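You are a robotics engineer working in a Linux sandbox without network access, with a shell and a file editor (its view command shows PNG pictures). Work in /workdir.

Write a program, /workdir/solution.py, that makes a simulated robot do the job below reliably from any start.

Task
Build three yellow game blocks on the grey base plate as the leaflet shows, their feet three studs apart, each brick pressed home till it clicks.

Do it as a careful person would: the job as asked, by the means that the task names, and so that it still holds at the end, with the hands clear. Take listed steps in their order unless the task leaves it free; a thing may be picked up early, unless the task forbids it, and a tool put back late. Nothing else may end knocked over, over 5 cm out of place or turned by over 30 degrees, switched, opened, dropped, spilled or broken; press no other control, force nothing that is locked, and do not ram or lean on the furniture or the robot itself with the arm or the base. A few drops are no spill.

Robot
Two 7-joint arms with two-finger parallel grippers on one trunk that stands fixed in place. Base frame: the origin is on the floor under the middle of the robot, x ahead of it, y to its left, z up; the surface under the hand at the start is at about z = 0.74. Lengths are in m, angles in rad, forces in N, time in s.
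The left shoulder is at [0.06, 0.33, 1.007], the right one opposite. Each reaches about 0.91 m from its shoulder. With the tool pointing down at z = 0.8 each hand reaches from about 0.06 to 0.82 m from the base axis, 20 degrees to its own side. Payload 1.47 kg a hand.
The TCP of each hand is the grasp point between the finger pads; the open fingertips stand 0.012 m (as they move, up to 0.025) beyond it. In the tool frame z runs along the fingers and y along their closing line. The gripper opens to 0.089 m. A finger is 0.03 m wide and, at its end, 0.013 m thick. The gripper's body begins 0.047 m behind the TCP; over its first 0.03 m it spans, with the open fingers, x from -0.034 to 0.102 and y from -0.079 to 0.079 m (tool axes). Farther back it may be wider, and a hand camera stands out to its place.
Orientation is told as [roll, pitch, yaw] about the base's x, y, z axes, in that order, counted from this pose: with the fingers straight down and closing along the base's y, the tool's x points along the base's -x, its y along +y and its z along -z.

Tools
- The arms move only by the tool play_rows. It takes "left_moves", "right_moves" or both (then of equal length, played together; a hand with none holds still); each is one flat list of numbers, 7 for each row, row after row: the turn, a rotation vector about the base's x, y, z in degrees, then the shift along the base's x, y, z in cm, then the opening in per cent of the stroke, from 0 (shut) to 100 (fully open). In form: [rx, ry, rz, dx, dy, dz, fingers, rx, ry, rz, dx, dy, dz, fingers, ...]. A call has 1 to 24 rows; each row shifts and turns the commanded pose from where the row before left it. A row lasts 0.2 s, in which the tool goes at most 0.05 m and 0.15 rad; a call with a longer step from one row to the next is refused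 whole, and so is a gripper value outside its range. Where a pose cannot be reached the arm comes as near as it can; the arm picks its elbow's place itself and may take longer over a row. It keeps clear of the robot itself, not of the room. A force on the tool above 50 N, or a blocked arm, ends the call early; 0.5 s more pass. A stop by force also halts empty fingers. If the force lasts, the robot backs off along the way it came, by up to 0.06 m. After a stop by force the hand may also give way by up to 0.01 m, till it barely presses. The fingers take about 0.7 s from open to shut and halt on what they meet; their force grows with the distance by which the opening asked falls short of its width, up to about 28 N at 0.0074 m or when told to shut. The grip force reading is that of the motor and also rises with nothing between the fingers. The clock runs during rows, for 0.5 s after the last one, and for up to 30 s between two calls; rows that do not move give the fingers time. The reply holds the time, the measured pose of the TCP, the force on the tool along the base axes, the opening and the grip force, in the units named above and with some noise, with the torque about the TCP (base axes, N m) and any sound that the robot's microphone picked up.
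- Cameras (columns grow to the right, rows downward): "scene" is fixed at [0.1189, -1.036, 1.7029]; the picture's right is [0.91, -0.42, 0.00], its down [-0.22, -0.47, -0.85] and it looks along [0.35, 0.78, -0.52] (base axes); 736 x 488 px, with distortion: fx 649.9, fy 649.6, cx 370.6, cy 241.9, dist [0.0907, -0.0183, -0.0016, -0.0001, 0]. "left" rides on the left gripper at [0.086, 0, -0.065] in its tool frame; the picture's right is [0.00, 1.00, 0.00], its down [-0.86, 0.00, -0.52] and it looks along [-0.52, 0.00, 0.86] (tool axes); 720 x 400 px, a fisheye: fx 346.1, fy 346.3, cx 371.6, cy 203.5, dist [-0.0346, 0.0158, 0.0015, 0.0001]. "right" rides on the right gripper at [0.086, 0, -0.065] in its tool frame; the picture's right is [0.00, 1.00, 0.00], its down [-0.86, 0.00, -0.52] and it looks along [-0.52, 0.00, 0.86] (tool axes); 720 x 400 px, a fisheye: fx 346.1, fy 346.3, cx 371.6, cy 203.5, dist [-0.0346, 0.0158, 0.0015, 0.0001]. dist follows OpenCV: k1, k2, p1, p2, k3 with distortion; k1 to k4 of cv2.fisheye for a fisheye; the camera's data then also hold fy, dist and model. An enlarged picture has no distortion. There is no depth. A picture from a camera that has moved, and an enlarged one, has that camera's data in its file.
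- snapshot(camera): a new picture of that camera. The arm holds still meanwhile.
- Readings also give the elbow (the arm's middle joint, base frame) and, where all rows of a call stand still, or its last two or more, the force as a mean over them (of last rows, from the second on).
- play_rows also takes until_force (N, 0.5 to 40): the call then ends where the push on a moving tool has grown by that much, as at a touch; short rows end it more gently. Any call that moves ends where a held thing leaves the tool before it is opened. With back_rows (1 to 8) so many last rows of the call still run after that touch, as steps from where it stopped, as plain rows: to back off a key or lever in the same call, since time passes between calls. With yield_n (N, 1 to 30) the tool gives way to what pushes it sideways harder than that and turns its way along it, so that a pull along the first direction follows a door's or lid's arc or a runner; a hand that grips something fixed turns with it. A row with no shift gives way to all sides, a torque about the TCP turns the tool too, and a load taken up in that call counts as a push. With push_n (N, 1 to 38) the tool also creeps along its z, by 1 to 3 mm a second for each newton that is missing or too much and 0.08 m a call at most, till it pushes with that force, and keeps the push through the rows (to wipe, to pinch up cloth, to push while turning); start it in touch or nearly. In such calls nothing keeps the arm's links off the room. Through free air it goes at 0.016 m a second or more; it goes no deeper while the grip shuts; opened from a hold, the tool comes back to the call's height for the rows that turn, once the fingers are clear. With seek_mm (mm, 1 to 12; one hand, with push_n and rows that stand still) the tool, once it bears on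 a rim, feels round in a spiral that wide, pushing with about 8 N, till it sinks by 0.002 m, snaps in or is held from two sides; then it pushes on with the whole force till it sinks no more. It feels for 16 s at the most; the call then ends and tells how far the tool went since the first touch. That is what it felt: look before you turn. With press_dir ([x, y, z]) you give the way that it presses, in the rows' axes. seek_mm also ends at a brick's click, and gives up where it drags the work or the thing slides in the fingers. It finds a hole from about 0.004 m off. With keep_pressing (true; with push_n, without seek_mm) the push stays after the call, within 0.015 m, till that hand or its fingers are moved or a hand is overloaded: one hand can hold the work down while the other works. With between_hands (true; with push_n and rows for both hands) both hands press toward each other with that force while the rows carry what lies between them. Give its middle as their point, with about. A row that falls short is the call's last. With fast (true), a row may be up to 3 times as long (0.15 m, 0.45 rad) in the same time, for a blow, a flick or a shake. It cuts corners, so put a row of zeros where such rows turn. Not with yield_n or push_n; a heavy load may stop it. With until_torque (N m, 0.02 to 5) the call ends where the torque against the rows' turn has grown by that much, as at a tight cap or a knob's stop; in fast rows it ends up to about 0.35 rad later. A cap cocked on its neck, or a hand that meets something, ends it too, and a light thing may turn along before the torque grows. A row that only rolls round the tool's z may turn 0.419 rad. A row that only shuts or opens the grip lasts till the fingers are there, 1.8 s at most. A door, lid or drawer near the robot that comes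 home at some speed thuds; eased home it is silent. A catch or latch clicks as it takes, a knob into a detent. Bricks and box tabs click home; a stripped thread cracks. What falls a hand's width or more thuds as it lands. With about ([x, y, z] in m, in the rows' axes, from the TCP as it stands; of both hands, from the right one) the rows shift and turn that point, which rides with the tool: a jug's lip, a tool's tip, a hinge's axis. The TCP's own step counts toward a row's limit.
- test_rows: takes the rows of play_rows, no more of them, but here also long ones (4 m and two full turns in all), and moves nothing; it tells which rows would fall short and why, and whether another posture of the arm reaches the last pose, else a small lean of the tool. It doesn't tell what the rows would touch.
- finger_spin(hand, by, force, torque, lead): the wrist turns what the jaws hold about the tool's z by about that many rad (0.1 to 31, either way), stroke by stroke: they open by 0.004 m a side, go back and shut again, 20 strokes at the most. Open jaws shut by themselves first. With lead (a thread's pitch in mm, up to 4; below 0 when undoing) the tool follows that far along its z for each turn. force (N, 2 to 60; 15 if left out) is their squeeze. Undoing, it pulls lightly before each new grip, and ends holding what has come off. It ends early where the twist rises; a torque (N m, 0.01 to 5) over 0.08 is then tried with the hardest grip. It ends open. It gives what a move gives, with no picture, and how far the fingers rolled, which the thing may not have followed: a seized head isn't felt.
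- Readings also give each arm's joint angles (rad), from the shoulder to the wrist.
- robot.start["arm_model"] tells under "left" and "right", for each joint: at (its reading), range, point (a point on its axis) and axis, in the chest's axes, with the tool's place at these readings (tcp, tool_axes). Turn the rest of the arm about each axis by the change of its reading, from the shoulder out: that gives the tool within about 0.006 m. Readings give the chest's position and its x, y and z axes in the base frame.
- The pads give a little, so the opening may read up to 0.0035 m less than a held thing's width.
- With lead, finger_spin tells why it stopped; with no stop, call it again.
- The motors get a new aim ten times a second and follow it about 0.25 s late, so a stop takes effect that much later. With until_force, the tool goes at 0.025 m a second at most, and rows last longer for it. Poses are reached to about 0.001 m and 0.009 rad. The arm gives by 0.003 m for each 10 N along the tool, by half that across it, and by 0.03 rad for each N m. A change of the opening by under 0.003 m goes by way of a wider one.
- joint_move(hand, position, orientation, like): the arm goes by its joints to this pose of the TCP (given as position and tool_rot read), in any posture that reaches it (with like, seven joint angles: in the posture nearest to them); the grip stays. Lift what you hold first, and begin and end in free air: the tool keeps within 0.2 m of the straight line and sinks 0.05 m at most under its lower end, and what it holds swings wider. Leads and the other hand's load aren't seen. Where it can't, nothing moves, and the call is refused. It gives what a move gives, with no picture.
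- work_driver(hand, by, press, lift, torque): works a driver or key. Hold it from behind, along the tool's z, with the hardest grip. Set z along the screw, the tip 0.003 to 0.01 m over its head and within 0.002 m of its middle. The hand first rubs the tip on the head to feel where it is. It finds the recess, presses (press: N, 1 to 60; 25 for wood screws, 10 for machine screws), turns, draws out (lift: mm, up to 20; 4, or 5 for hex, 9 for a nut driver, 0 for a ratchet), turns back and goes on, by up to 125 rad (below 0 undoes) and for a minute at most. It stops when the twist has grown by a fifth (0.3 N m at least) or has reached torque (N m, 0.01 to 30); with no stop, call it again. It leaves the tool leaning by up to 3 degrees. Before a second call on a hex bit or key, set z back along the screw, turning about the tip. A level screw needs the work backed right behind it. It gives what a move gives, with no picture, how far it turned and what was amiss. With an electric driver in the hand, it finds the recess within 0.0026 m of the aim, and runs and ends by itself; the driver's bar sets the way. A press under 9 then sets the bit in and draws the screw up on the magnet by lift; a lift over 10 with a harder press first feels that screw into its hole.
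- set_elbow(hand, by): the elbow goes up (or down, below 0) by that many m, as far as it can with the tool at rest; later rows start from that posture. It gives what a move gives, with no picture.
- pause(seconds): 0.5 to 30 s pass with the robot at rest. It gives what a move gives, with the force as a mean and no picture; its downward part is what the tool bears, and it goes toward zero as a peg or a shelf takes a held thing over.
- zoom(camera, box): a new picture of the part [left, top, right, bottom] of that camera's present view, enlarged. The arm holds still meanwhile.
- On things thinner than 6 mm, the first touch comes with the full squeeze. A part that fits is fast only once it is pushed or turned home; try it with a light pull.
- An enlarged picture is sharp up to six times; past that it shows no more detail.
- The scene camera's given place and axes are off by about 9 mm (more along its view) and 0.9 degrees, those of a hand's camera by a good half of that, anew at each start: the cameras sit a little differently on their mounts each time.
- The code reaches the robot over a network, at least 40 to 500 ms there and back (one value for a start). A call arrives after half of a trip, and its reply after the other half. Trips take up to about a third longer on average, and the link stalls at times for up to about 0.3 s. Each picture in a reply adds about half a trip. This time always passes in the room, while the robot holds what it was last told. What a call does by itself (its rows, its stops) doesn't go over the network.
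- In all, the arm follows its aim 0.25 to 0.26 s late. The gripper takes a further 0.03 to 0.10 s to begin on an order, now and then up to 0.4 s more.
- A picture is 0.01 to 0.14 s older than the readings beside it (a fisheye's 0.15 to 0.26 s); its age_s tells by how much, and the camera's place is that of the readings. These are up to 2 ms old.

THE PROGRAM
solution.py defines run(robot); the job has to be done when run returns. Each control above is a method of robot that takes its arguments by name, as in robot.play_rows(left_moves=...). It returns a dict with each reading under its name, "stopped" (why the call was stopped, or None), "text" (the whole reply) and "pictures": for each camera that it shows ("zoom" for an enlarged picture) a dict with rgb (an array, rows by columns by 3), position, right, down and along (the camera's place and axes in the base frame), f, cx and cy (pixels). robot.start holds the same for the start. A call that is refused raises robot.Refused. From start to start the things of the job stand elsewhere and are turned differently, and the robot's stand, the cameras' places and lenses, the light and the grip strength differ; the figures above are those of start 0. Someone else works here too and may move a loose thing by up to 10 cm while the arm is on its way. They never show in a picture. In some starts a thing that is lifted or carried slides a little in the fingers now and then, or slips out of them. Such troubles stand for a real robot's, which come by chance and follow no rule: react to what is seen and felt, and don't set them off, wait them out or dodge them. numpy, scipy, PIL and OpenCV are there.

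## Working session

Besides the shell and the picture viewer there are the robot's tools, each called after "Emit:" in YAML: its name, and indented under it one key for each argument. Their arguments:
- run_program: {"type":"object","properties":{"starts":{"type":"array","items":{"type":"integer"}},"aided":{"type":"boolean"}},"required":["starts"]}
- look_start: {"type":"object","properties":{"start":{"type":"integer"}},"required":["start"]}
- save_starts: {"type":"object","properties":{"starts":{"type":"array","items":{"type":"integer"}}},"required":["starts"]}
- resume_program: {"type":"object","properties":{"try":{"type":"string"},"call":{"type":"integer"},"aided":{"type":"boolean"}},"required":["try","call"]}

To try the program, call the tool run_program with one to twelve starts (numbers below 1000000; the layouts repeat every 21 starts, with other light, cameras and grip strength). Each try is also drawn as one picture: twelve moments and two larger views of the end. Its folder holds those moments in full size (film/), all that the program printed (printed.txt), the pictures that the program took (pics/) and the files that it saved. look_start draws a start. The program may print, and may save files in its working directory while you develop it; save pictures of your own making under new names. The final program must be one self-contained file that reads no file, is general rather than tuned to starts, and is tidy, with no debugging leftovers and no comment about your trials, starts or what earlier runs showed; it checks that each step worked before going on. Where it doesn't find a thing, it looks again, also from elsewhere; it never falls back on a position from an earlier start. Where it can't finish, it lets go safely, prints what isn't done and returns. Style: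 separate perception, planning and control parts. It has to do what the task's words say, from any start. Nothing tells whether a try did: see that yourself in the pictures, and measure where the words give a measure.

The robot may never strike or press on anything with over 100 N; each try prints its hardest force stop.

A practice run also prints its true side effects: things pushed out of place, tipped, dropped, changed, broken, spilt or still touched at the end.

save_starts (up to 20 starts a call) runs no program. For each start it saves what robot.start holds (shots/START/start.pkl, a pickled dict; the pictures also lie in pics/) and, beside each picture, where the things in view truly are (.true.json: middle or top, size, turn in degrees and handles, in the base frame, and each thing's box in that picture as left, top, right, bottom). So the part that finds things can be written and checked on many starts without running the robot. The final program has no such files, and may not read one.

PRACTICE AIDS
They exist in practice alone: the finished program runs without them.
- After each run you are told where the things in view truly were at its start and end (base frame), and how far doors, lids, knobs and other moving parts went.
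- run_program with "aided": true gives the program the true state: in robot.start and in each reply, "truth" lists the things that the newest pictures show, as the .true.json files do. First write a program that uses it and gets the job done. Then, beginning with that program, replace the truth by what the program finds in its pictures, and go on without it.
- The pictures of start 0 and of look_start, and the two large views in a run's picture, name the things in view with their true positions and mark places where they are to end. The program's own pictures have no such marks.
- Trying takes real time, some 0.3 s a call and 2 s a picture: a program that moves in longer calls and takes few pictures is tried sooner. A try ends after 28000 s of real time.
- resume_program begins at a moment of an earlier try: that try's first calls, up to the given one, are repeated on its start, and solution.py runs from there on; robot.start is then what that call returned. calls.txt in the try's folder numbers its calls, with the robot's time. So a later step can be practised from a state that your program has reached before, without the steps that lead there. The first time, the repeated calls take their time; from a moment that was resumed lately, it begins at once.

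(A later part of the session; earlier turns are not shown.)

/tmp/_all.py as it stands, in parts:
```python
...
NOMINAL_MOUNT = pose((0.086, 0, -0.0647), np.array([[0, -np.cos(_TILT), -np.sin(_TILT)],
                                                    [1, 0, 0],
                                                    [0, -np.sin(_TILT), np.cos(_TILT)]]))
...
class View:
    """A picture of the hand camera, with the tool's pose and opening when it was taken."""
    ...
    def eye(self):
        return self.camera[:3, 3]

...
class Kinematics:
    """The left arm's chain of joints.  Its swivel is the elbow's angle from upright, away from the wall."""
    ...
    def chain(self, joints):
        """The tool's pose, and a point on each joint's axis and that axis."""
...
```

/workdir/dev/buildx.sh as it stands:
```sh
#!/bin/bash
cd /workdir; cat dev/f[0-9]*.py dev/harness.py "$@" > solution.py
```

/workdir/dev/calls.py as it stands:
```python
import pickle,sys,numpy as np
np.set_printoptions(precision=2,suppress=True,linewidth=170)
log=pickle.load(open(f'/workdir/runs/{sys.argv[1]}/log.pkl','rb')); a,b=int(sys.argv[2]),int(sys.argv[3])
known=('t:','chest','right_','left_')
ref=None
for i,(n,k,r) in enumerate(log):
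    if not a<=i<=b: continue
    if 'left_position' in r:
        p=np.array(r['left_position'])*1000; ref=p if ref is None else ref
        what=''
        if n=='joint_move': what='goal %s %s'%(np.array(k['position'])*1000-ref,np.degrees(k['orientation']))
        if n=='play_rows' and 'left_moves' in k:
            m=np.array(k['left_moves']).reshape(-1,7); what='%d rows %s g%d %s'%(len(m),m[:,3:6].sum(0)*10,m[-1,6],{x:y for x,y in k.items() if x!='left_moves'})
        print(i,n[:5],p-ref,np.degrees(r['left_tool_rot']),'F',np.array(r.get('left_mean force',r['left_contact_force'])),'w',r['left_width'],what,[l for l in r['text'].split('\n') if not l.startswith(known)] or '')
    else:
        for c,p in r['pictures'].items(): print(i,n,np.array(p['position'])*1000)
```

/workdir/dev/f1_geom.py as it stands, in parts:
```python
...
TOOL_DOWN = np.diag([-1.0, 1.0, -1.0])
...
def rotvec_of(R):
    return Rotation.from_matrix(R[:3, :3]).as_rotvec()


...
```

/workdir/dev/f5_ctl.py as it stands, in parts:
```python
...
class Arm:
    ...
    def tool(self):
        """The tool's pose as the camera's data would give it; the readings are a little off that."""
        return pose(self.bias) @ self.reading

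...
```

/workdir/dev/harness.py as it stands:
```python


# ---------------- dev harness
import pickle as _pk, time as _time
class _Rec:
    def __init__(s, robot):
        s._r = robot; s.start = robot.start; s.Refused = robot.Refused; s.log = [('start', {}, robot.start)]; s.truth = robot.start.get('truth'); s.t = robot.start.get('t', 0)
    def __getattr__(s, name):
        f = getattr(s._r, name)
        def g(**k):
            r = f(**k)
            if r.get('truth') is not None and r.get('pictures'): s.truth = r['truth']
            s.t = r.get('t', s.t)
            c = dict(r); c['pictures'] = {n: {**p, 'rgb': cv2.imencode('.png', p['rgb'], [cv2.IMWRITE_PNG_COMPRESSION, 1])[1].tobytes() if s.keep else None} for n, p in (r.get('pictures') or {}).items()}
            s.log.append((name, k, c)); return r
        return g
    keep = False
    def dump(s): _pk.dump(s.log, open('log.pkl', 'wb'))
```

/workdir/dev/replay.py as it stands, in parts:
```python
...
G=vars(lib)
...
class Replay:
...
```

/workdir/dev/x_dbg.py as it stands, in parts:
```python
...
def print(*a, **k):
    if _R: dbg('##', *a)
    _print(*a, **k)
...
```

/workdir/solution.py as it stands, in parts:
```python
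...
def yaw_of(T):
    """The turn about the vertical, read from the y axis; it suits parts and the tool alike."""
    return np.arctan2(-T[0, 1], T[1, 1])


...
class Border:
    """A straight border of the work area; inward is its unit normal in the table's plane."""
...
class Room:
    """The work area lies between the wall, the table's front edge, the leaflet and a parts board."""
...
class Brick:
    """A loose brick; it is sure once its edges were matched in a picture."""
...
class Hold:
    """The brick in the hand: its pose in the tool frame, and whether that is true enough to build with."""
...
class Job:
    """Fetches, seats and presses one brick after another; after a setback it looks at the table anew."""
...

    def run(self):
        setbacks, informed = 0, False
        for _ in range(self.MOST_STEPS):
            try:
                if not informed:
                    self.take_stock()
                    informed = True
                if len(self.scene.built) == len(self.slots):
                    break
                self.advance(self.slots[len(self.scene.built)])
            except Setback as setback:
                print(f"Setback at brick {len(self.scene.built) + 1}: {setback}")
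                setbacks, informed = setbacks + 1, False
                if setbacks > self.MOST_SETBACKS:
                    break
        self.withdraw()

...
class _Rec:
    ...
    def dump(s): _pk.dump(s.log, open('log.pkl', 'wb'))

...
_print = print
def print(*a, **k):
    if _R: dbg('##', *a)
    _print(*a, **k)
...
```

Emit:
run_program:
  starts: [0,3]

```text
start 0: the program ran to its end; ended at 164 s after 121 calls; force stops 1, the hardest at 50 N; side effects: none; picture: runs/026_start0/film.png
truly, at the start (base frame, m): grey base plate middle [0.559, 0.072, 0.742], turned 171.0 degrees; yellow two-by-four brick middle [0.612, 0.19, 0.746], turned 73.0 degrees; yellow two-by-four brick middle [0.814, 0.152, 0.746], turned 146.0 degrees; yellow two-by-four brick middle [0.792, 0.364, 0.746], turned -117.0 degrees; yellow two-by-four brick middle [0.537, 0.373, 0.746], turned 94.0 degrees; yellow two-by-four brick middle [0.686, 0.065, 0.746], turned 114.0 degrees; yellow two-by-four brick middle [0.662, 0.328, 0.746], turned 142.0 degrees; yellow two-by-four brick middle [0.731, 0.405, 0.746], turned -18.0 degrees; yellow two-by-four brick middle [0.557, 0.262, 0.746], turned -76.0 degrees; yellow two-by-four brick middle [0.539, 0.322, 0.746], turned -122.0 degrees; yellow two-by-four brick middle [0.683, 0.388, 0.746], turned 101.0 degrees; yellow two-by-four brick middle [0.621, 0.406, 0.746], turned -164.0 degrees; yellow two-by-four brick middle [0.722, 0.342, 0.746], turned 164.0 degrees; yellow two-by-four brick middle [0.51, 0.228, 0.746], turned 168.0 degrees; yellow two-by-four brick middle [0.677, 0.203, 0.746], turned -46.0 degrees; yellow two-by-four brick middle [0.479, 0.284, 0.746], turned -68.0 degrees
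truly, at the end (base frame, m): grey base plate middle [0.56, 0.072, 0.742], turned 170.0 degrees; yellow two-by-four brick middle [0.612, 0.19, 0.746], turned 73.0 degrees; yellow two-by-four brick middle [0.814, 0.152, 0.746], turned 146.0 degrees; yellow two-by-four brick middle [0.792, 0.364, 0.746], turned -117.0 degrees; yellow two-by-four brick middle [0.537, 0.373, 0.746], turned 94.0 degrees; yellow two-by-four brick middle [0.568, 0.071, 0.75], turned -100.0 degrees; yellow two-by-four brick middle [0.662, 0.328, 0.746], turned 142.0 degrees; yellow two-by-four brick middle [0.731, 0.405, 0.746], turned -18.0 degrees; yellow two-by-four brick middle [0.557, 0.262, 0.746], turned -76.0 degrees; yellow two-by-four brick middle [0.539, 0.322, 0.746], turned -122.0 degrees; yellow two-by-four brick middle [0.683, 0.388, 0.746], turned 101.0 degrees; yellow two-by-four brick middle [0.621, 0.406, 0.746], turned -164.0 degrees; yellow two-by-four brick middle [0.722, 0.342, 0.746], turned 164.0 degrees; yellow two-by-four brick middle [0.614, 0.055, 0.749], turned 170.0 degrees; yellow two-by-four brick middle [0.677, 0.203, 0.746], turned -46.0 degrees; yellow two-by-four brick middle [0.479, 0.284, 0.746], turned -68.0 degrees
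Brick 1 clicked home.
EXIT no click

start 3: the program ran to its end; ended at 690 s after 413 calls; force stops 3, the hardest at 50 N; side effects: none; picture: runs/026_start3/film.png
truly, at the start (base frame, m): grey base plate middle [0.566, 0.284, 0.742], turned 94.0 degrees; yellow two-by-four brick middle [0.49, 0.278, 0.746], turned -40.0 degrees; yellow two-by-four brick middle [0.739, 0.324, 0.746], turned -161.0 degrees; yellow two-by-four brick middle [0.627, 0.343, 0.746], turned 109.0 degrees; yellow two-by-four brick middle [0.743, 0.502, 0.746], turned 169.0 degrees; yellow two-by-four brick middle [0.691, 0.345, 0.746], turned -123.0 degrees; yellow two-by-four brick middle [0.598, 0.158, 0.746], turned -44.0 degrees; yellow two-by-four brick middle [0.553, 0.472, 0.746], turned -107.0 degrees; yellow two-by-four brick middle [0.737, 0.248, 0.746], turned 127.0 degrees; yellow two-by-four brick middle [0.564, 0.419, 0.746], turned -110.0 degrees; yellow two-by-four brick middle [0.654, 0.255, 0.746], turned 109.0 degrees; yellow two-by-four brick middle [0.763, 0.439, 0.746], turned -64.0 degrees; yellow two-by-four brick middle [0.667, 0.152, 0.746], turned 8.0 degrees; yellow two-by-four brick middle [0.797, 0.511, 0.746], turned 38.0 degrees; yellow two-by-four brick middle [0.616, 0.457, 0.746], turned 140.0 degrees; yellow two-by-four brick middle [0.794, 0.293, 0.746], turned -10.0 degrees
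truly, at the end (base frame, m): grey base plate middle [0.564, 0.284, 0.742], turned 94.0 degrees; yellow two-by-four brick middle [0.56, 0.34, 0.758], turned -86.0 degrees; yellow two-by-four brick middle [0.739, 0.324, 0.746], turned -161.0 degrees; yellow two-by-four brick middle [0.552, 0.339, 0.749], turned 94.0 degrees; yellow two-by-four brick middle [0.743, 0.502, 0.746], turned 169.0 degrees; yellow two-by-four brick middle [0.568, 0.34, 0.749], turned 94.0 degrees; yellow two-by-four brick middle [0.564, 0.276, 0.749], turned 4.0 degrees; yellow two-by-four brick middle [0.568, 0.228, 0.758], turned 94.0 degrees; yellow two-by-four brick middle [0.564, 0.284, 0.758], turned -176.0 degrees; yellow two-by-four brick middle [0.576, 0.228, 0.749], turned -86.0 degrees; yellow two-by-four brick middle [0.56, 0.227, 0.749], turned 94.0 degrees; yellow two-by-four brick middle [0.763, 0.439, 0.746], turned -64.0 degrees; yellow two-by-four brick middle [0.563, 0.292, 0.749], turned 4.0 degrees; yellow two-by-four brick middle [0.797, 0.511, 0.746], turned 38.0 degrees; yellow two-by-four brick middle [0.568, 0.228, 0.768], turned 94.0 degrees; yellow two-by-four brick middle [0.794, 0.293, 0.746], turned -10.0 degrees
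Setback at brick 1: the fingers did not close on the brick as planned
Brick 1 clicked home.
Brick 2 clicked home.
Brick 3 clicked home.
Brick 4 clicked home.
Brick 5 clicked home.
Brick 6 clicked home.
Brick 7 clicked home.
Brick 8 clicked home.
Brick 9 clicked home.
Brick 10 clicked home.
10 of 10 bricks are home.
```

```bash
cd /workdir/runs; cat 026_start0/dbg.txt | tr -s ' ' | cut -c1-130 | head -90
```

```text
31/9 52s cal 6 0.00026229895471429124 [ 2.79 -2.4 0.78][ 0.15 0.29 -0.28] [558.77 73.63 739.75][ 0. 0. 170.53]
31/9 52s stock 15 unsure 0 [558.77 73.63 739.75][ 0. 0. 170.53]
31/9 52s take True [508.99 228.7 739.75][ 0. -0. 167.27] held [-0. 0. 27.07][-90. -0.] 0.041800000000000004
38/11 66s gripped q 0.68 0.0317 27.8 [-0.03 -0.62 -0.29][-0.13 -0.03 0.05]
38/11 66s set on 0 [612.56 55.98 770.3 ][80.48 0.13]
40/12 69s plate q 0.58 [ 0.38 -0.24 0. ][-0. -0. 0.03] 1027
40/12 69s slide 0.16 0.0317
45/12 75s try [ 0.14 -0.08 2.06 0. ] [0.05 0.07 0.1 ]
46/13 75s plate q 0.71 [-0.46 -0. 0. ][-0. 0. 0.04] 204
46/13 75s seat q 0.68 [0.27 0.31 2.07][0. 0. 0.14] guess [0.24 0.32 2.07][ 0.02 0.15 -0.03]
49/13 79s try [-0.61 0.21 1.37 -0.04] [-0.18 -0.32 0.85]
52/13 81s try [ 0.22 -0.92 1.67 -0.04] [0.09 0.09 0.8 ]
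55/13 84s try [ 0.47 0.33 1.27 -0.04] [-0.13 0.01 0.23]
58/13 87s try [-0.35 0.4 1.27 -0.04] [-0.22 -0.13 0.19]
59/14 87s plate q 0.76 [0.01 0.6 0. ][-0. 0. -0.02] 212
59/14 87s seat q 0.66 [ 0.01 -0.15 1.15][ 0. -0. 0.14] guess [-0.02 -0.11 1.15][ 0.03 0.16 -0.02]
60/14 89s pre [-1.12 0.39 10.97] False [-0.2 -0.02 1.15][ 0.1 0.09 -0.02]
64/15 93s plate q 0.81 [-0.65 -0.25 0. ][-0. 0. -0.03] 350
64/15 93s seat q 0.79 [0.02 0.08 1.4 ][ 0. -0. 0.19] guess [0.64 0.22 1.4 ][ 0. -0. 0.03]
68/15 100s press [-1.27 0.34 24.24] False None [-0.12 0.12 0.41][-0.11 -0.23 0.04]
69/15 101s press [-1.01 -0.32 30.97] True stopped in row 4 (left hand): the force on the tool passed its limit at 50 N (the readin
70/15 102s ## Brick 1 clicked home.
70/15 102s take True [682.96 67.35 739.75][ -0. -0. 114.41] held [-0. -0. 27.07][-90. 0.] 0.041800000000000004
79/17 115s gripped q 0.66 0.0317 27.8 [-0.02 -0.65 -0.18][-0.07 -0.24 0.01]
79/17 115s set on 1 [567.95 71.85 770.19][170.53 0.07]
81/18 120s plate q 0.66 [-0.8 0.32 -0. ][ 0. 0. -0.06] 1288
81/18 120s slide 0.35 0.0317
86/18 126s try [ 0.14 -0.19 1.54 0.21] [0.11 0.26 0.01]
87/19 126s plate q 0.73 [0.33 0.04 0. ][-0. -0. 0.03] 888
87/19 126s seat q 0.63 [0.01 0.28 1.63][ 0. -0. 0.39] guess [-0.06 0.35 1.63][0.18 0.17 0.17]
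90/19 130s try [ 0.19 0.08 1.83 -0.38] [ 0.03 -0.18 0.1 ]
91/20 130s plate q 0.78 [-0.28 0.15 -0. ][ 0. 0. -0.03] 888
91/20 130s seat q 0.64 [ 0.29 -0.37 1.52][-0. -0. -0.17] guess [ 0.24 -0.32 1.52][ 0.19 0.17 -0.34]
94/20 133s try [ 0.03 -0.27 1.72 -0.35] [-0.16 0.08 -0.1 ]
97/20 136s try [ 0.03 -0.27 1.22 -0.35] [-0.07 -0.02 -0.19]
98/21 136s plate q 0.76 [-0.02 0.01 -0. ][ 0. 0. -0.] 931
98/21 136s seat q 0.63 [ 0.28 -0.23 1.52][-0. -0. -0.14] guess [ 0.2 -0.14 1.52][ 0.19 0.17 -0.34]
101/21 139s try [-0.22 -0.02 1.32 -0.35] [ 0.29 -0.12 0.54]
102/22 139s plate q 0.75 [-0.3 -0.22 0. ][-0. -0. -0.49] 916
102/22 139s seat q 0.65 [ 0.01 -0.49 1.22][-0. -0. 0.34] guess [-0.07 -0.4 1.22][0.18 0.18 0.15]
105/22 142s try [ 0.01 0.26 1.63 -0.26] [ 0.1 -0.03 0.01]
106/23 142s plate q 0.76 [-0.33 0.1 -0. ][0. 0. 0.01] 928
106/23 142s seat q 0.65 [-0.06 -0.04 1.42][-0. -0. -0.22] guess [-0.15 0.02 1.42][ 0.12 0.21 -0.33]
107/23 145s pre [-0.34 -0.06 10.18] False [-0.02 0.27 1.12][-0.02 0.04 -0.39]
111/24 149s plate q 0.85 [-0.14 -0.03 0. ][-0. 0. -0.] 929
111/24 149s seat q 0.76 [-0.03 0.64 1.4 ][-0. -0. -0.54] guess [ 0.03 -0.14 1.4 ][-0. -0. 0.]
115/24 155s press [ 0.78 -0.52 23.91] False None [0.07 0.28 0.08][ 0.11 0.11 -0.23]
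116/24 157s press [-1.64 0.08 30.45] False None [0.07 0.28 0.18][ 0.12 0.29 -0.23]
117/24 158s press [-0.82 0.13 33.33] False None [0.19 0.36 0.18][ 0.17 -0. -0.29]
118/24 160s press [-1.38 0.3 37.94] False None [0.09 0.37 0.28][ 0.11 0.11 -0.29]
119/24 161s press [-0.99 -0.15 41.59] False None [-0.01 0.39 0.28][ 0. 0.4 -0.35]
120/24 163s press [-0.7 -0.31 44.99] False None [0.09 0.37 0.28][-0.11 0.11 -0. ]
121/24 164s ## EXIT no click
```

```bash
cd /workdir/runs; cat 026_start3/dbg.txt | tr -s ' ' | grep -v "plate q\|take\|set on" | cut -d' ' -f1,3- | sed 's/guess.*\[\(.*\)\]\[.*/g \1/; s/stopped in row.*/STOP/' | cut -c1-100 | head -150
```

```text
31/9 cal 6 0.0004562620383003738 [ 0.79 -0.98 6.2 ][0.06 0.82 0.34] [566.98 283.42 739.58][ 0. 0. 93
31/9 stock 15 unsure 0 [566.98 283.42 739.58][ 0. 0. 93.3]
37/10 ## Setback at brick 1: the fingers did not close on the brick as planned
49/14 stock 15 unsure 0 [566.7 283.54 739.58][-0. 0. 93.21]
56/16 gripped q 0.69 0.0317 24.2 [-0.14 0.27 -0.09][-0.02 0.16 -0.46]
60/17 slide 0.24 0.0317
65/17 try [-0.45 -0.09 1.52 0.17] [ 0.08 0.11 -0.1 ]
66/18 seat q 0.66 [-0.02 -0.13 1.65][-0. -0. -0.07] g -0.07 -0.11 1.65
67/18 pre [-1.95 -0.47 10.92] False [-0.08 -0.34 1.35][-0.02 0.16 0.09]
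71/19 seat q 0.75 [ 0.01 -0.09 1.4 ][-0. -0. 0.01] g -0.34 0.43 1.4 
75/19 press [-1.38 0.01 24.42] False None [ 0.03 -0.3 0.32][-0.11 0.29 -0.2 ]
76/19 press [ 0.9 0.26 26.63] True None [ 0.13 -0.3 1.32][ 0. 0.17 -0.31]
77/19 ## Brick 1 clicked home.
84/21 gripped q 0.71 0.0315 23.9 [-0.15 -0.06 -0.18][ 0.05 0.19 -0.19]
86/22 slide 0.40 0.0315
91/22 try [-0.27 -0.09 1.72 -0.27] [-0.25 0.12 0.03]
92/23 seat q 0.69 [ 0.04 -0.16 1.62][-0. 0. -0.22] g -0.03 -0.07 1.62
93/23 pre [-1.7 0.16 11.36] False [-0.15 -0.02 1.52][-0.07 0.02 0.04]
97/24 seat q 0.78 [ 0.01 -0.05 1.4 ][-0. 0. -0.03] g  0.44 -0.21 1.4 
101/24 press [ 0.34 -0.77 21.82] False None [-0.31 0.4 0.05][-0.29 0.12 -0.25]
102/24 press [ 1.52 -0.48 27.85] True None [-0.32 0.6 1.45][-0.23 0.11 0.15]
103/24 ## Brick 2 clicked home.
110/26 gripped q 0.72 0.0319 24.0 [-0.15 0.23 -0.32][ 0.15 0.09 -0.64]
112/27 slide 0.25 0.0319
117/27 try [ 0.04 -0.36 1.96 0.11] [0.23 0.06 0.28]
118/28 seat q 0.66 [ 0.12 -0.16 1.48][-0. -0. -0.14] g  0.08 -0.17 1.48
121/28 try [-0.32 -0.04 1.68 0.09] [-0.11 -0.42 -0.06]
122/29 seat q 0.64 [-0.14 0.03 1.89][-0. -0. 0.01] g -0.16 0.04 1.89
123/29 pre [-0.65 0.37 8.95] False [ 0.28 -0.01 0.99][-0.13 -0.02 0.2 ]
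127/30 seat q 0.76 [-0.03 -0.17 1.4 ][-0. -0. 0.19] g -0.17 0.66 1.4 
131/30 press [-0.07 -0.15 23.39] False None [-0.04 -0.19 0.75][-0.23 0.29 -0.17]
132/30 press [ 0.2 -0.2 1. ] True STOP
133/30 ## Brick 3 clicked home.
142/32 gripped q 0.67 0.0314 24.3 [-0.06 -0.2 0.49][-0.03 -0.12 -0.12]
144/33 slide 0.29 0.0314
149/33 try [ 0.19 -0.19 1.85 -0.25] [ 0.08 -0.11 -0.15]
150/34 seat q 0.68 [-0.36 -0.35 2.08][-0. -0. -0.14] g -0.35 -0.37 2.08
153/34 try [ 0.11 0.73 1.29 -0.04] [-0.01 -0.09 1.04]
156/34 try [-0.18 -0.06 1.59 -0.04] [-0.01 -0.05 -0.49]
157/35 seat q 0.71 [-0.03 -0.41 1.68][-0. -0. -0.09] g -0.02 -0.43 1.68
160/35 try [0.13 0.18 1.69 0.05] [ 0.04 -0.3 -0.33]
161/36 seat q 0.69 [ 0.02 -0.07 1.4 ][-0. -0. 0.05] g  0.04 -0.08 1.4 
162/36 pre [ 0.58 -0.74 9.27] False [-0.04 -0.51 0.93][-0.03 0.1 0.23]
166/37 seat q 0.76 [ 0.03 -0.09 1.4 ][-0. -0. -0.02] g -0.4 0.81 1.4 
170/37 press [-2.43 0.22 24.73] False None [0.12 0.18 0.71][-0.23 -0.17 0.18]
171/37 press [-0.51 -0.31 26.96] True None [0.12 0.18 1.51][ 0. -0.17 0.12]
172/37 ## Brick 4 clicked home.
181/39 gripped q 0.80 0.0316 23.8 [-0.19 0.17 -0.19][ 0.28 -0.04 -0.23]
183/40 slide 0.27 0.0316
188/40 try [0.03 0.16 1.63 0. ] [0.01 0.26 0.87]
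189/41 seat q 0.76 [0.02 0.5 1.7 ][ 0. -0. -0.05] g 0. 0.59 1.7 
192/41 try [ 0.17 -0.59 1.59 0.09] [-0.2 0.07 -0.06]
195/41 try [-0.11 -0.18 1.69 0.09] [ 0.04 -0.17 0.25]
196/42 seat q 0.77 [-0.07 0.22 1.72][ 0. -0. 0.02] g -0.08 0.31 1.72
197/42 pre [0.21 0.27 9.46] False [0.37 0.22 1.25][-0.12 -0.15 0.04]
201/43 seat q 0.79 [-0.01 -0.1 1.4 ][ 0. -0. -0.01] g  0.05 -0.2 1.4 
205/43 press [ 2.37 0.03 21.29] True None [-0.22 -0.28 1.73][0.11 0.17 0.09]
206/43 ## Brick 5 clicked home.
213/45 gripped q 0.78 0.0314 23.7 [-0.18 0.37 -0.25][ 0.23 0.28 -0.23]
217/46 slide 0.25 0.0314
222/46 try [ 0.26 -0.14 1.94 -0.19] [-0.17 0.08 1.51]
223/47 seat q 0.75 [0.41 0.05 1.63][ 0. 0. -0.42] g 0.38 0.1 1.63
226/47 try [-0.23 0.14 1.53 0.1 ] [-0.01 0.21 0.82]
227/48 seat q 0.74 [-0.36 0.4 1.71][ 0. 0. -0.] g -0.38 0.45 1.71
230/48 try [-0.43 0.06 1.7 -0.02] [0.11 0.19 0.19]
233/48 try [-0.53 0.07 1.5 -0.02] [0.03 0.04 0.62]
236/48 try [-0.34 -0.24 1.7 -0.02] [ 0.03 0.17 -0.09]
237/49 seat q 0.71 [-0. -0.02 1.42][ 0. 0. -0.04] g -0.01 -0.02 1.42
238/49 pre [-0.12 0.87 9.89] False [0.09 0.3 1.25][-0.06 0.17 0.32]
242/50 seat q 0.80 [ 0.05 -0.08 1.4 ][ 0. 0. -0.19] g -0.82 -0.27 1.4 
246/50 press [ 0.18 0.16 23.93] False None [-0.62 0.08 0.73][-0.23 0.11 0.26]
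247/50 press [ 2.6 0.52 26.66] True None [-0.53 0.28 1.53][-0. 0.23 0.14]
248/50 ## Brick 6 clicked home.
255/52 gripped q 0.68 0.0315 24.0 [ 0.11 -0.33 -0.55][ 0.06 -0.01 -0.37]
259/53 slide 0.26 0.0315
264/53 try [-0.49 -0.23 2.1 0.02] [-0.18 0.1 -0.14]
265/54 seat q 0.67 [0.42 0.16 1.94][0. 0. 0.19] g 0.37 0.08 1.94
268/54 try [-0.59 -0.57 1.74 0.01] [ 0.1 0.09 -0.04]
271/54 try [-0.21 0.71 1.64 0.01] [ 0.17 0.19 -0.07]
274/54 try [-0.08 -0.4 1.34 0.01] [ 0.2 -0.27 0.05]
277/54 try [-0.08 -0.4 1.64 0.01] [0.08 0.27 0.14]
278/55 seat q 0.68 [ 0.47 -0.36 1.54][0. 0. 0.04] g  0.42 -0.44 1.54
281/55 try [-0.59 -0.18 1.34 -0.05] [ 0.27 -0.03 0.16]
284/55 try [ 0.4 -0.34 1.64 -0.05] [ 0.28 -0.06 0.06]
287/55 try [ 0.12 -0.03 1.44 -0.05] [ 0.12 -0.08 -0.31]
288/56 seat q 0.67 [ 0.18 -0.16 1.64][0. 0. 0.03] g  0.15 -0.22 1.64
289/56 pre [-1.98 1.41 9.98] False [-0.39 0.35 1.14][ 0.17 0.1 -0.01]
293/57 seat q 0.76 [0.03 0.07 1.4 ][0. 0. 0.27] g  0.55 -1.07 1.4 
297/57 press [-1.34 0.5 23.92] False None [ 0.02 -0.1 0.19][-0.11 0.29 -0.12]
298/57 press [ 0.63 0.01 26.3 ] True None [ 0.12 -0.19 1.39][-0.11 0.29 -0.18]
299/57 ## Brick 7 clicked home.
306/59 gripped q 0.72 0.0318 23.6 [-0.11 0.03 0.04][ 0.07 0.19 -0.09]
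308/60 slide 0.22 0.0318
313/60 try [ 0.04 -0.04 1.55 -0.04] [-0.19 -0.14 0.5 ]
314/61 seat q 0.69 [0.04 0.08 1.39][-0. 0. -0.11] g 0.03 0.13 1.39
315/61 pre [ 0.41 0.21 10.08] False [-0.19 0.03 1.19][-0.1 0.07 0.03]
319/62 seat q 0.75 [ 0.02 -0.08 1.4 ][-0. 0. -0.18] g  0.32 -0.03 1.4 
323/62 press [-2.09 -0.63 24.2 ] False None [-0.22 0.13 0.4 ][-0.29 0.06 -0.24]
324/62 press [ 0.51 -0.59 26.55] True None [-0.23 0.23 1.5 ][ 0. 0.11 -0.01]
325/62 ## Brick 8 clicked home.
334/64 gripped q 0.74 0.0319 23.9 [-0.11 0.25 -0.56][-0.06 -0.28 -0.87]
336/65 slide 0.25 0.0319
341/65 try [0.12 0.12 1.67 0.09] [-0.06 0.11 -0.13]
342/66 seat q 0.66 [ 0.24 -0.29 2.01][-0. -0. 0.4] g  0.28 -0.27 2.01
345/66 try [ 0.08 -0.19 1.81 -0.39] [-0.02 -0.08 0.14]
346/67 seat q 0.66 [-0.14 -0.18 1.67][-0. -0. -0.53] g -0.19 -0.16 1.67
349/67 try [-0.13 0.57 1.57 -0.34] [ 0.09 -0.07 0.41]
352/67 try [0.03 0.48 1.47 0.18] [-0.16 -0.32 0.22]
355/67 try [-0.2 -0.01 1.37 0.18] [ 0.12 0.1 -0.19]
356/68 seat q 0.68 [0.06 0.23 1.29][-0. -0. -0.2] g -0. 0.23 1.29
359/68 try [-0.07 -0.51 1.69 -0.09] [-0.02 -0.24 0.05]
362/68 try [ 0.09 -0.42 1.39 -0.09] [ 0.2 -0.22 0.68]
365/68 try [ 0. -0.11 1.39 -0.09] [-0.15 0.01 0.37]
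366/69 seat q 0.67 [-0.04 -0.34 1.71][-0. -0. 0.05] g -0.08 -0.36 1.71
369/69 try [ 0.11 -0.18 1.51 0.03] [-0.13 -0.05 0.59]
370/70 seat q 0.68 [0.09 0.1 1.38][-0. -0. -0.09] g 0.04 0.08 1.38
371/70 pre [-0.16 0.1 10.31] False [0.11 0.22 1.28][-0.07 0.12 -0.06]
375/71 seat q 0.74 [-0. -0.19 1.4 ][-0. -0. 0.12] g -0.06 -0.21 1.4 
379/71 press [-0.15 -0.21 21.32] False None [ 0.34 -0.46 0.4 ][-0.29 0.11 -0.04]
380/71 press [-1. -0.2 -0.1] True STOP
381/71 ## Brick 9 clicked home.
388/73 gripped q 0.73 0.0318 24.0 [-0.12 0.34 -0.19][-0.02 0. -0.13]
392/74 slide 0.28 0.0318
397/74 try [-0.01 -0.58 1.87 0.22] [0.57 0.22 1.14]
398/75 seat q 0.68 [ 0.04 -0.18 1.49][-0. -0. 0.08] g  0.04 -0.2 1.49
399/75 pre [-0.49 0.58 11.09] False [ 0.01 -0.24 1.39][-0.02 0. 0.21]
403/76 seat q 0.73 [ 0.01 -0.04 1.4 ][-0. -0. 0.2] g -0.01 0.38 1.4 
407/76 press [-1.56 0.1 23.24] False None [ 0.29 -0.21 0.42][-0.11 0.06 0.04]
408/76 press [ 0.2 0.13 27.5 ] False None [ 0.29 -0.21 0.62][-0.11 0.06 0.04]
409/76 press [0.1 0. 1.7] True STOP
410/76 ## Brick 10 clicked home.
413/76 ## 10 of 10 bricks are home.
```

```bash
cd /workdir/dev && cat > _a.py <<'EOF'
from replay import *
log=pickle.load(open('/workdir/runs/026_start3/log.pkl','rb'))
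for i,(n,k,r) in enumerate(log):
    if 'left_position' in r: last=r
    if n=='zoom' and 255<=i<=300:
        p=r['pictures']['zoom']; axes=np.array([p["right"], p["down"], p["along"]]).T
        p=dict(p); p['rgb']=np.zeros((8,8,3)); v=View(p,NOMINAL_MOUNT,0.03)
        R=Rotation.from_euler("xyz", last["left_tool_rot"]).as_matrix() @ TOOL_DOWN
        print(i,log[i-1][0],(v.tool[:3,3]-last['left_position'])*1000,np.degrees(rotvec_of(v.tool[:3,:3]@R.T)),p['position'],p['right'],p.get('age_s'))
kin=Kinematics(log[0][2])
for i in range(262,290):
    r=log[i][2]
    if 'left_position' in r: print(i,log[i][0][:5],r['left_position'],r['left_joint angles'],(kin.chain(np.array(r['left_joint angles']))[0][:3,3]-r['left_position'])*1000)
EOF
python _a.py; grep -n "^2[5-9][0-9]/.*plate q" ../runs/026_start3/dbg.txt | tr -s ' '
```

```text
255 pause [ 0.37 -0.13  0.09] [ 0.    0.06 -0.05] [0.47 0.5  0.83] [ 0.3   0.95 -0.  ] 0.246
259 play_rows [ 0.83  0.69 -0.11] [ 0.03 -0.04 -0.05] [0.65 0.23 0.86] [ 0.07 -1.   -0.  ] 0.222
265 pause [ 1.1  -0.16 -0.27] [-0.04 -0.02 -0.04] [0.65 0.23 0.85] [ 0.07 -1.   -0.  ] 0.245
278 pause [ 1.1  -0.26 -0.37] [-0.04 -0.02 -0.04] [0.65 0.23 0.85] [ 0.07 -1.   -0.  ] 0.242
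288 pause [ 0.9  -0.36 -0.17] [-0.04 -0.02 -0.04] [0.65 0.23 0.85] [ 0.07 -1.   -0.  ] 0.223
293 play_rows [ 1.17 -0.14  0.05] [-0.02 -0.02 -0.13] [0.65 0.23 0.87] [ 0.07 -1.   -0.  ] 0.228
262 joint [0.5655, 0.2265, 0.7844] [1.063, 0.67, -0.932, 2.007, 0.728, 0.843, -0.218] [0.07 0.08 0.77]
263 joint [0.5655, 0.2263, 0.7822] [1.033, 0.653, -0.894, 2.011, 0.698, 0.822, -0.201] [-0.22  0.69  0.17]
264 pause [0.5654, 0.2264, 0.7822] [1.033, 0.653, -0.894, 2.011, 0.7, 0.822, -0.201] [-0.05  0.34  0.17]
266 joint [0.5654, 0.2265, 0.7852] [1.004, 0.621, -0.859, 2.014, 0.651, 0.81, -0.171] [-0.07 -0.26  0.66]
267 joint [0.5647, 0.227, 0.7819] [0.97, 0.607, -0.819, 2.021, 0.625, 0.787, -0.157] [0.16 0.67 0.24]
268 pause [0.5647, 0.2273, 0.782] [0.972, 0.607, -0.82, 2.021, 0.627, 0.787, -0.157] [ 0.2  -0.39  0.34]
269 joint [0.5647, 0.2272, 0.7851] [0.953, 0.586, -0.799, 2.025, 0.593, 0.782, -0.136] [-0.42  0.42  0.02]
270 joint [0.566, 0.2269, 0.7819] [0.925, 0.585, -0.768, 2.021, 0.579, 0.77, -0.126] [-0.23  0.62 -0.17]
271 pause [0.566, 0.227, 0.7819] [0.927, 0.583, -0.768, 2.021, 0.579, 0.77, -0.126] [-0.17 -0.86  0.6 ]
272 joint [0.5659, 0.2274, 0.7852] [0.902, 0.562, -0.744, 2.025, 0.545, 0.766, -0.105] [-0.41  0.72  0.14]
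273 joint [0.5657, 0.2266, 0.7819] [0.874, 0.557, -0.71, 2.026, 0.525, 0.75, -0.091] [0.38 0.83 0.41]
274 pause [0.5649, 0.2268, 0.7816] [0.876, 0.555, -0.71, 2.03, 0.525, 0.749, -0.091] [-0.17  0.22  0.3 ]
275 joint [0.5648, 0.2268, 0.7839] [0.852, 0.538, -0.684, 2.033, 0.494, 0.744, -0.07] [-0.27  0.53  0.04]
276 joint [0.565, 0.2267, 0.782] [0.817, 0.529, -0.646, 2.033, 0.468, 0.731, -0.052] [0.73 0.62 0.77]
277 pause [0.5649, 0.2268, 0.7819] [0.819, 0.529, -0.646, 2.035, 0.469, 0.731, -0.054] [-0.21 -0.17  0.22]
279 joint [0.565, 0.2266, 0.7847] [0.792, 0.511, -0.618, 2.037, 0.436, 0.73, -0.031] [-0.49  0.32  0.41]
280 joint [0.5652, 0.2279, 0.7817] [0.756, 0.508, -0.579, 2.039, 0.414, 0.716, -0.017] [-0.61 -0.47 -0.2 ]
281 pause [0.5651, 0.2278, 0.7817] [0.756, 0.508, -0.579, 2.039, 0.414, 0.716, -0.019] [-0.51 -0.37 -0.2 ]
282 joint [0.5651, 0.2281, 0.7843] [0.759, 0.501, -0.583, 2.039, 0.408, 0.721, -0.016] [-0.3  -0.65  0.41]
283 joint [0.5651, 0.2267, 0.782] [0.757, 0.506, -0.579, 2.039, 0.412, 0.716, -0.016] [-0.3   0.13  0.37]
284 pause [0.565, 0.2268, 0.782] [0.757, 0.506, -0.579, 2.039, 0.412, 0.716, -0.016] [-0.2   0.03  0.37]
285 joint [0.565, 0.227, 0.7847] [0.759, 0.501, -0.583, 2.039, 0.407, 0.721, -0.012] [-0.21  0.56  0.01]
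286 joint [0.5654, 0.2271, 0.7816] [0.756, 0.508, -0.578, 2.039, 0.412, 0.716, -0.016] [-0.99  0.02 -0.23]
287 pause [0.5653, 0.2271, 0.7818] [0.756, 0.506, -0.578, 2.039, 0.412, 0.716, -0.016] [-0.57 -0.29  0.44]
289 play_ [0.5657, 0.2277, 0.7813] [0.752, 0.506, -0.576, 2.042, 0.415, 0.707, -0.019] [0.06 0.56 0.36]
114:259/53 453s plate q 0.64 [-0.39 0.72 -0. ][0. 0. 0.18] 1607
117:265/54 461s plate q 0.78 [-0.02 0.11 0. ][0. 0. 0.02] 426
123:278/55 477s plate q 0.77 [0.37 0.03 0. ][0. 0. 0.06] 433
128:288/56 490s plate q 0.78 [-0.08 0.02 0. ][0. 0. 0.02] 438
131:293/57 498s plate q 0.83 [ 0.54 -1.18 0. ][ 0. 0. -0.1] 513
```

```bash
cd /workdir/dev && python calls.py 026_start3 31 38 | cut -c1-220; cat > _a.py <<'EOF'
from replay import *
for d in ('026_start3','026_start0','025_start7','022_start7'):
    log=pickle.load(open(f'/workdir/runs/{d}/log.pkl','rb')); A=[];B=[]
    for i,(n,k,r) in enumerate(log):
        if 'left_position' in r: last=r
        if n=='zoom' and log[i-1][0]=='pause':
            p=dict(r['pictures']['zoom']); p['rgb']=np.zeros((8,8,3)); v=View(p,NOMINAL_MOUNT,0.03)
            A.append(np.hstack([np.eye(3),v.tool[:3,:2]])); B.append((v.tool[:3,3]-last['left_position'])*1000)
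    A=np.vstack(A);B=np.concatenate(B); x=np.linalg.lstsq(A,B,rcond=None)[0]; print(d,len(B)//3,x,(B-A@x).reshape(-1,3).std(0))
print({k:v for k,v in log[0][2]['pictures']['left'].items() if k!='rgb'})
EOF
python _a.py
```

```text
31 zoom [558.5 234.9 923.2]
32 play_ [0. 0. 0.] [ 0.    0.4  50.31] F [-0.25  0.21  0.27] w 0.0418 8 rows [-80.3  -19.85 -26.73] g46 {} ["left joints allow a turn about the tool's z of: [0.698, -6.109]"]
33 zoom [435.1 214.7 877.2]
34 play_ [  1.   -1.6 -42.7] [ 0.17  0.   50.42] F [-1.1 -0.1 -0.2] w 0.0418 1 rows [  1.2   -2.48 -42.2 ] g46 {'until_force': 4} ["left joints allow a turn about the tool's z of: [0.698, -5.934]"]
35 joint [  1.   -2.1 -45.2] [ 0.17 -0.06 50.42] F [-0.5  0.2  0.3] w 0.0418 goal [  1.2   -2.48 -45.2 ] [ 0.    0.   50.21] 
36 play_ [  0.9  -2.6 -45.3] [ 0.11  0.   50.42] F [-0.14 -0.25 -0.19] w 0.0 1 rows [0. 0. 0.] g0 {} ["left joints allow a turn about the tool's z of: [0.698, -5.934]"]
37 pause [  0.9  -2.6 -45.3] [ 0.11  0.   50.42] F [0.11 0.09 0.15] w 0.0  
38 play_ [ 20.9 -81.2  60. ] [ -0.17  10.08 160.2 ] F [-0.05  0.2   0.27] w 0.0884 18 rows [ 19.67 -78.93 105.34] g100 {} ["left joints allow a turn about the tool's z of: [2.793, -4.014]"]
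026_start3 38 [ 0.79 -0.3  -0.17  0.35 -0.07] [0.15 0.12 0.14]
026_start0 15 [-0.05  1.22 -0.17  0.3   0.04] [0.15 0.12 0.21]
025_start7 7 [-1.05 -0.25 -0.15  0.34  0.05] [0.15 0.06 0.14]
022_start7 7 [-0.9  -0.32 -0.14  0.3   0.15] [0.09 0.14 0.13]
{'position': array([0.35, 0.47, 1.13]), 'right': array([-0.,  1., -0.]), 'down': array([0.86, 0.  , 0.52]), 'along': array([ 0.52,  0.  , -0.86]), 'f': 346.1, 'cx': 371.6, 'cy': 203.5, 'fy': 346.3, 'dist': array([-0.03,  0.02,  0.  ,  0.  ]), 'model': 'fisheye', 'age_s': 0.193}
```

```bash
cd /workdir/dev && cat > x_dbg.py <<'EOF'

np.set_printoptions(precision=2, suppress=True, linewidth=170)
def fmt(T): return str(T[:3, 3] * 1000) + str(np.degrees(rotvec_of(T)) if T[2, 2] > 0 else np.degrees([yaw_of(T), np.arcsin(T[2, 0])]))
_R = []
def dbg(*a):
    open('dbg.txt', 'a').write(' '.join(['%d/%d %.0fs' % (len(_R[0].log) - 1, sum(len(r['pictures']) for _, _, r in _R[0].log[1:]), _R[0].t)] + [str(x) for x in a]) + '\n') if _R else _print(*a)
_print = print
def print(*a, **k):
    if _R: dbg('##', *a)
    if 'clicked home' not in str(a[0]): _print(*a, **k)
LIMIT, SETBACKS, STATE, SCRIPT = 15, 6, None, None
def get_state(job, start):
    sc = job.scene; r = sc.room; p = dict(start['pictures']['left']); p['rgb'] = p['rgb'].shape if hasattr(p['rgb'], 'shape') else p['rgb']
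    return dict(mount=job.arm.mount, table_z=sc.table_z, room=[(b.point, b.inward) for b in (r.wall, r.front, r.leaflet, r.board)], plate=sc.plate, built=list(sc.built),
                loose=[(b.pose, b.sure) for b in sc.loose], hold=job.hold and (job.hold.pose, job.hold.span, job.hold.true), perched=job.perched, opening=job.arm.opening, bias=job.arm.bias,
                start={k: start[k] for k in ('arm_model', 'chest position', 'chest axes')}, pic=p)
def make_job(robot, st):
    if st is None: return Job(robot)
    robot.start = {**robot.start, **st['start'], 'pictures': {'left': {**st['pic'], 'rgb': np.zeros(st['pic']['rgb'], np.uint8)}}}
    job = Job(robot); sc = job.scene; job.arm.mount = st['mount']; sc.table_z = st['table_z']; sc.room = Room(*(Border(*b) for b in st['room'])); sc.plate = st['plate']; sc.built = list(st['built'])
    sc.loose = [Brick(*b) for b in st['loose']]; job.hold = st['hold'] and Hold(*st['hold']); job.perched = st['perched']; job.arm.opening = st['opening']; job.arm.bias = st['bias']
    sc.slack = 0.002; job.calibrated = True; job.informed = st.get('informed', True)
    return job
def run(robot):
    import base64, zlib
    robot = _Rec(robot); _R.append(robot); states = {}
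    st = STATE and _pk.loads(zlib.decompress(base64.b64decode(STATE)))
    try:
        job = make_job(robot, st); job.slots = job.slots[:LIMIT]; job.MOST_SETBACKS = SETBACKS
        for name in ('advance', 'take_stock'):
            def hook(*a, f=getattr(job, name), name=name):
                if job.calibrated: states[len(robot.log) - 1] = {**get_state(job, robot.start), 'informed': name == 'advance'}
                return f(*a)
            setattr(job, name, hook)
        SCRIPT(job) if SCRIPT else job.run()
    except SystemExit as e: print('EXIT', e)
    finally: robot.dump(); _pk.dump((st, states), open('states.pkl', 'wb'))
EOF
cat > mkres.py <<'EOF'
"""mkres.py RUN CALL [extra.py]: build solution.py that resumes from the last state at or before CALL"""
import pickle,sys,base64,zlib,subprocess
d,c=sys.argv[1],int(sys.argv[2]); _,states=pickle.load(open(f'/workdir/runs/{d}/states.pkl','rb'))
k=max(i for i in states if i<=c); st=states[k]
open('/workdir/dev/_state.py','w').write('STATE=%r\n'%base64.b64encode(zlib.compress(pickle.dumps(st))).decode())
subprocess.run(['/workdir/dev/buildx.sh','dev/x_dbg.py','dev/_state.py']+['dev/'+x for x in sys.argv[3:]])
print('resume',d,'at call',k,'built',len(st['built']),'hold',st['hold'] is not None,'informed',st.get('informed'),'| states:',sorted(states)[-12:])
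EOF
cat > _a.py <<'EOF'
from replay import *
exec(open('x_dbg.py').read().split('def run(')[0].replace('def print','def print_').replace('def dbg','def dbg_'),G)
for d in ('026_start3','025_start7'):
    rb=Replay(d); G['dbg']=lambda *a:None; job=Job(rb); job.slots=job.slots[:10]; states={}
    for name in ('advance','take_stock','withdraw'):
        def hook(*a,f=getattr(job,name),name=name):
            if job.calibrated: states[rb.i]={**G['get_state'](job,rb.start),'informed':name!='take_stock'}
            return f(*a)
        setattr(job,name,hook)
    try: job.run()
    except End: pass
    pickle.dump((None,states),open(f'/workdir/runs/{d}/states.pkl','wb')); print(sorted(states))
EOF
python _a.py 2>&1 | grep -v "clicked\|Setback"
```

```text
10 of 10 bricks are home.
[31, 37, 49, 56, 69, 77, 84, 95, 103, 110, 125, 133, 142, 164, 172, 181, 199, 206, 213, 240, 248, 255, 291, 299, 306, 317, 325, 334, 373, 381, 388, 401, 410]
[35, 42, 45, 57, 65, 73, 81, 89, 97]
```

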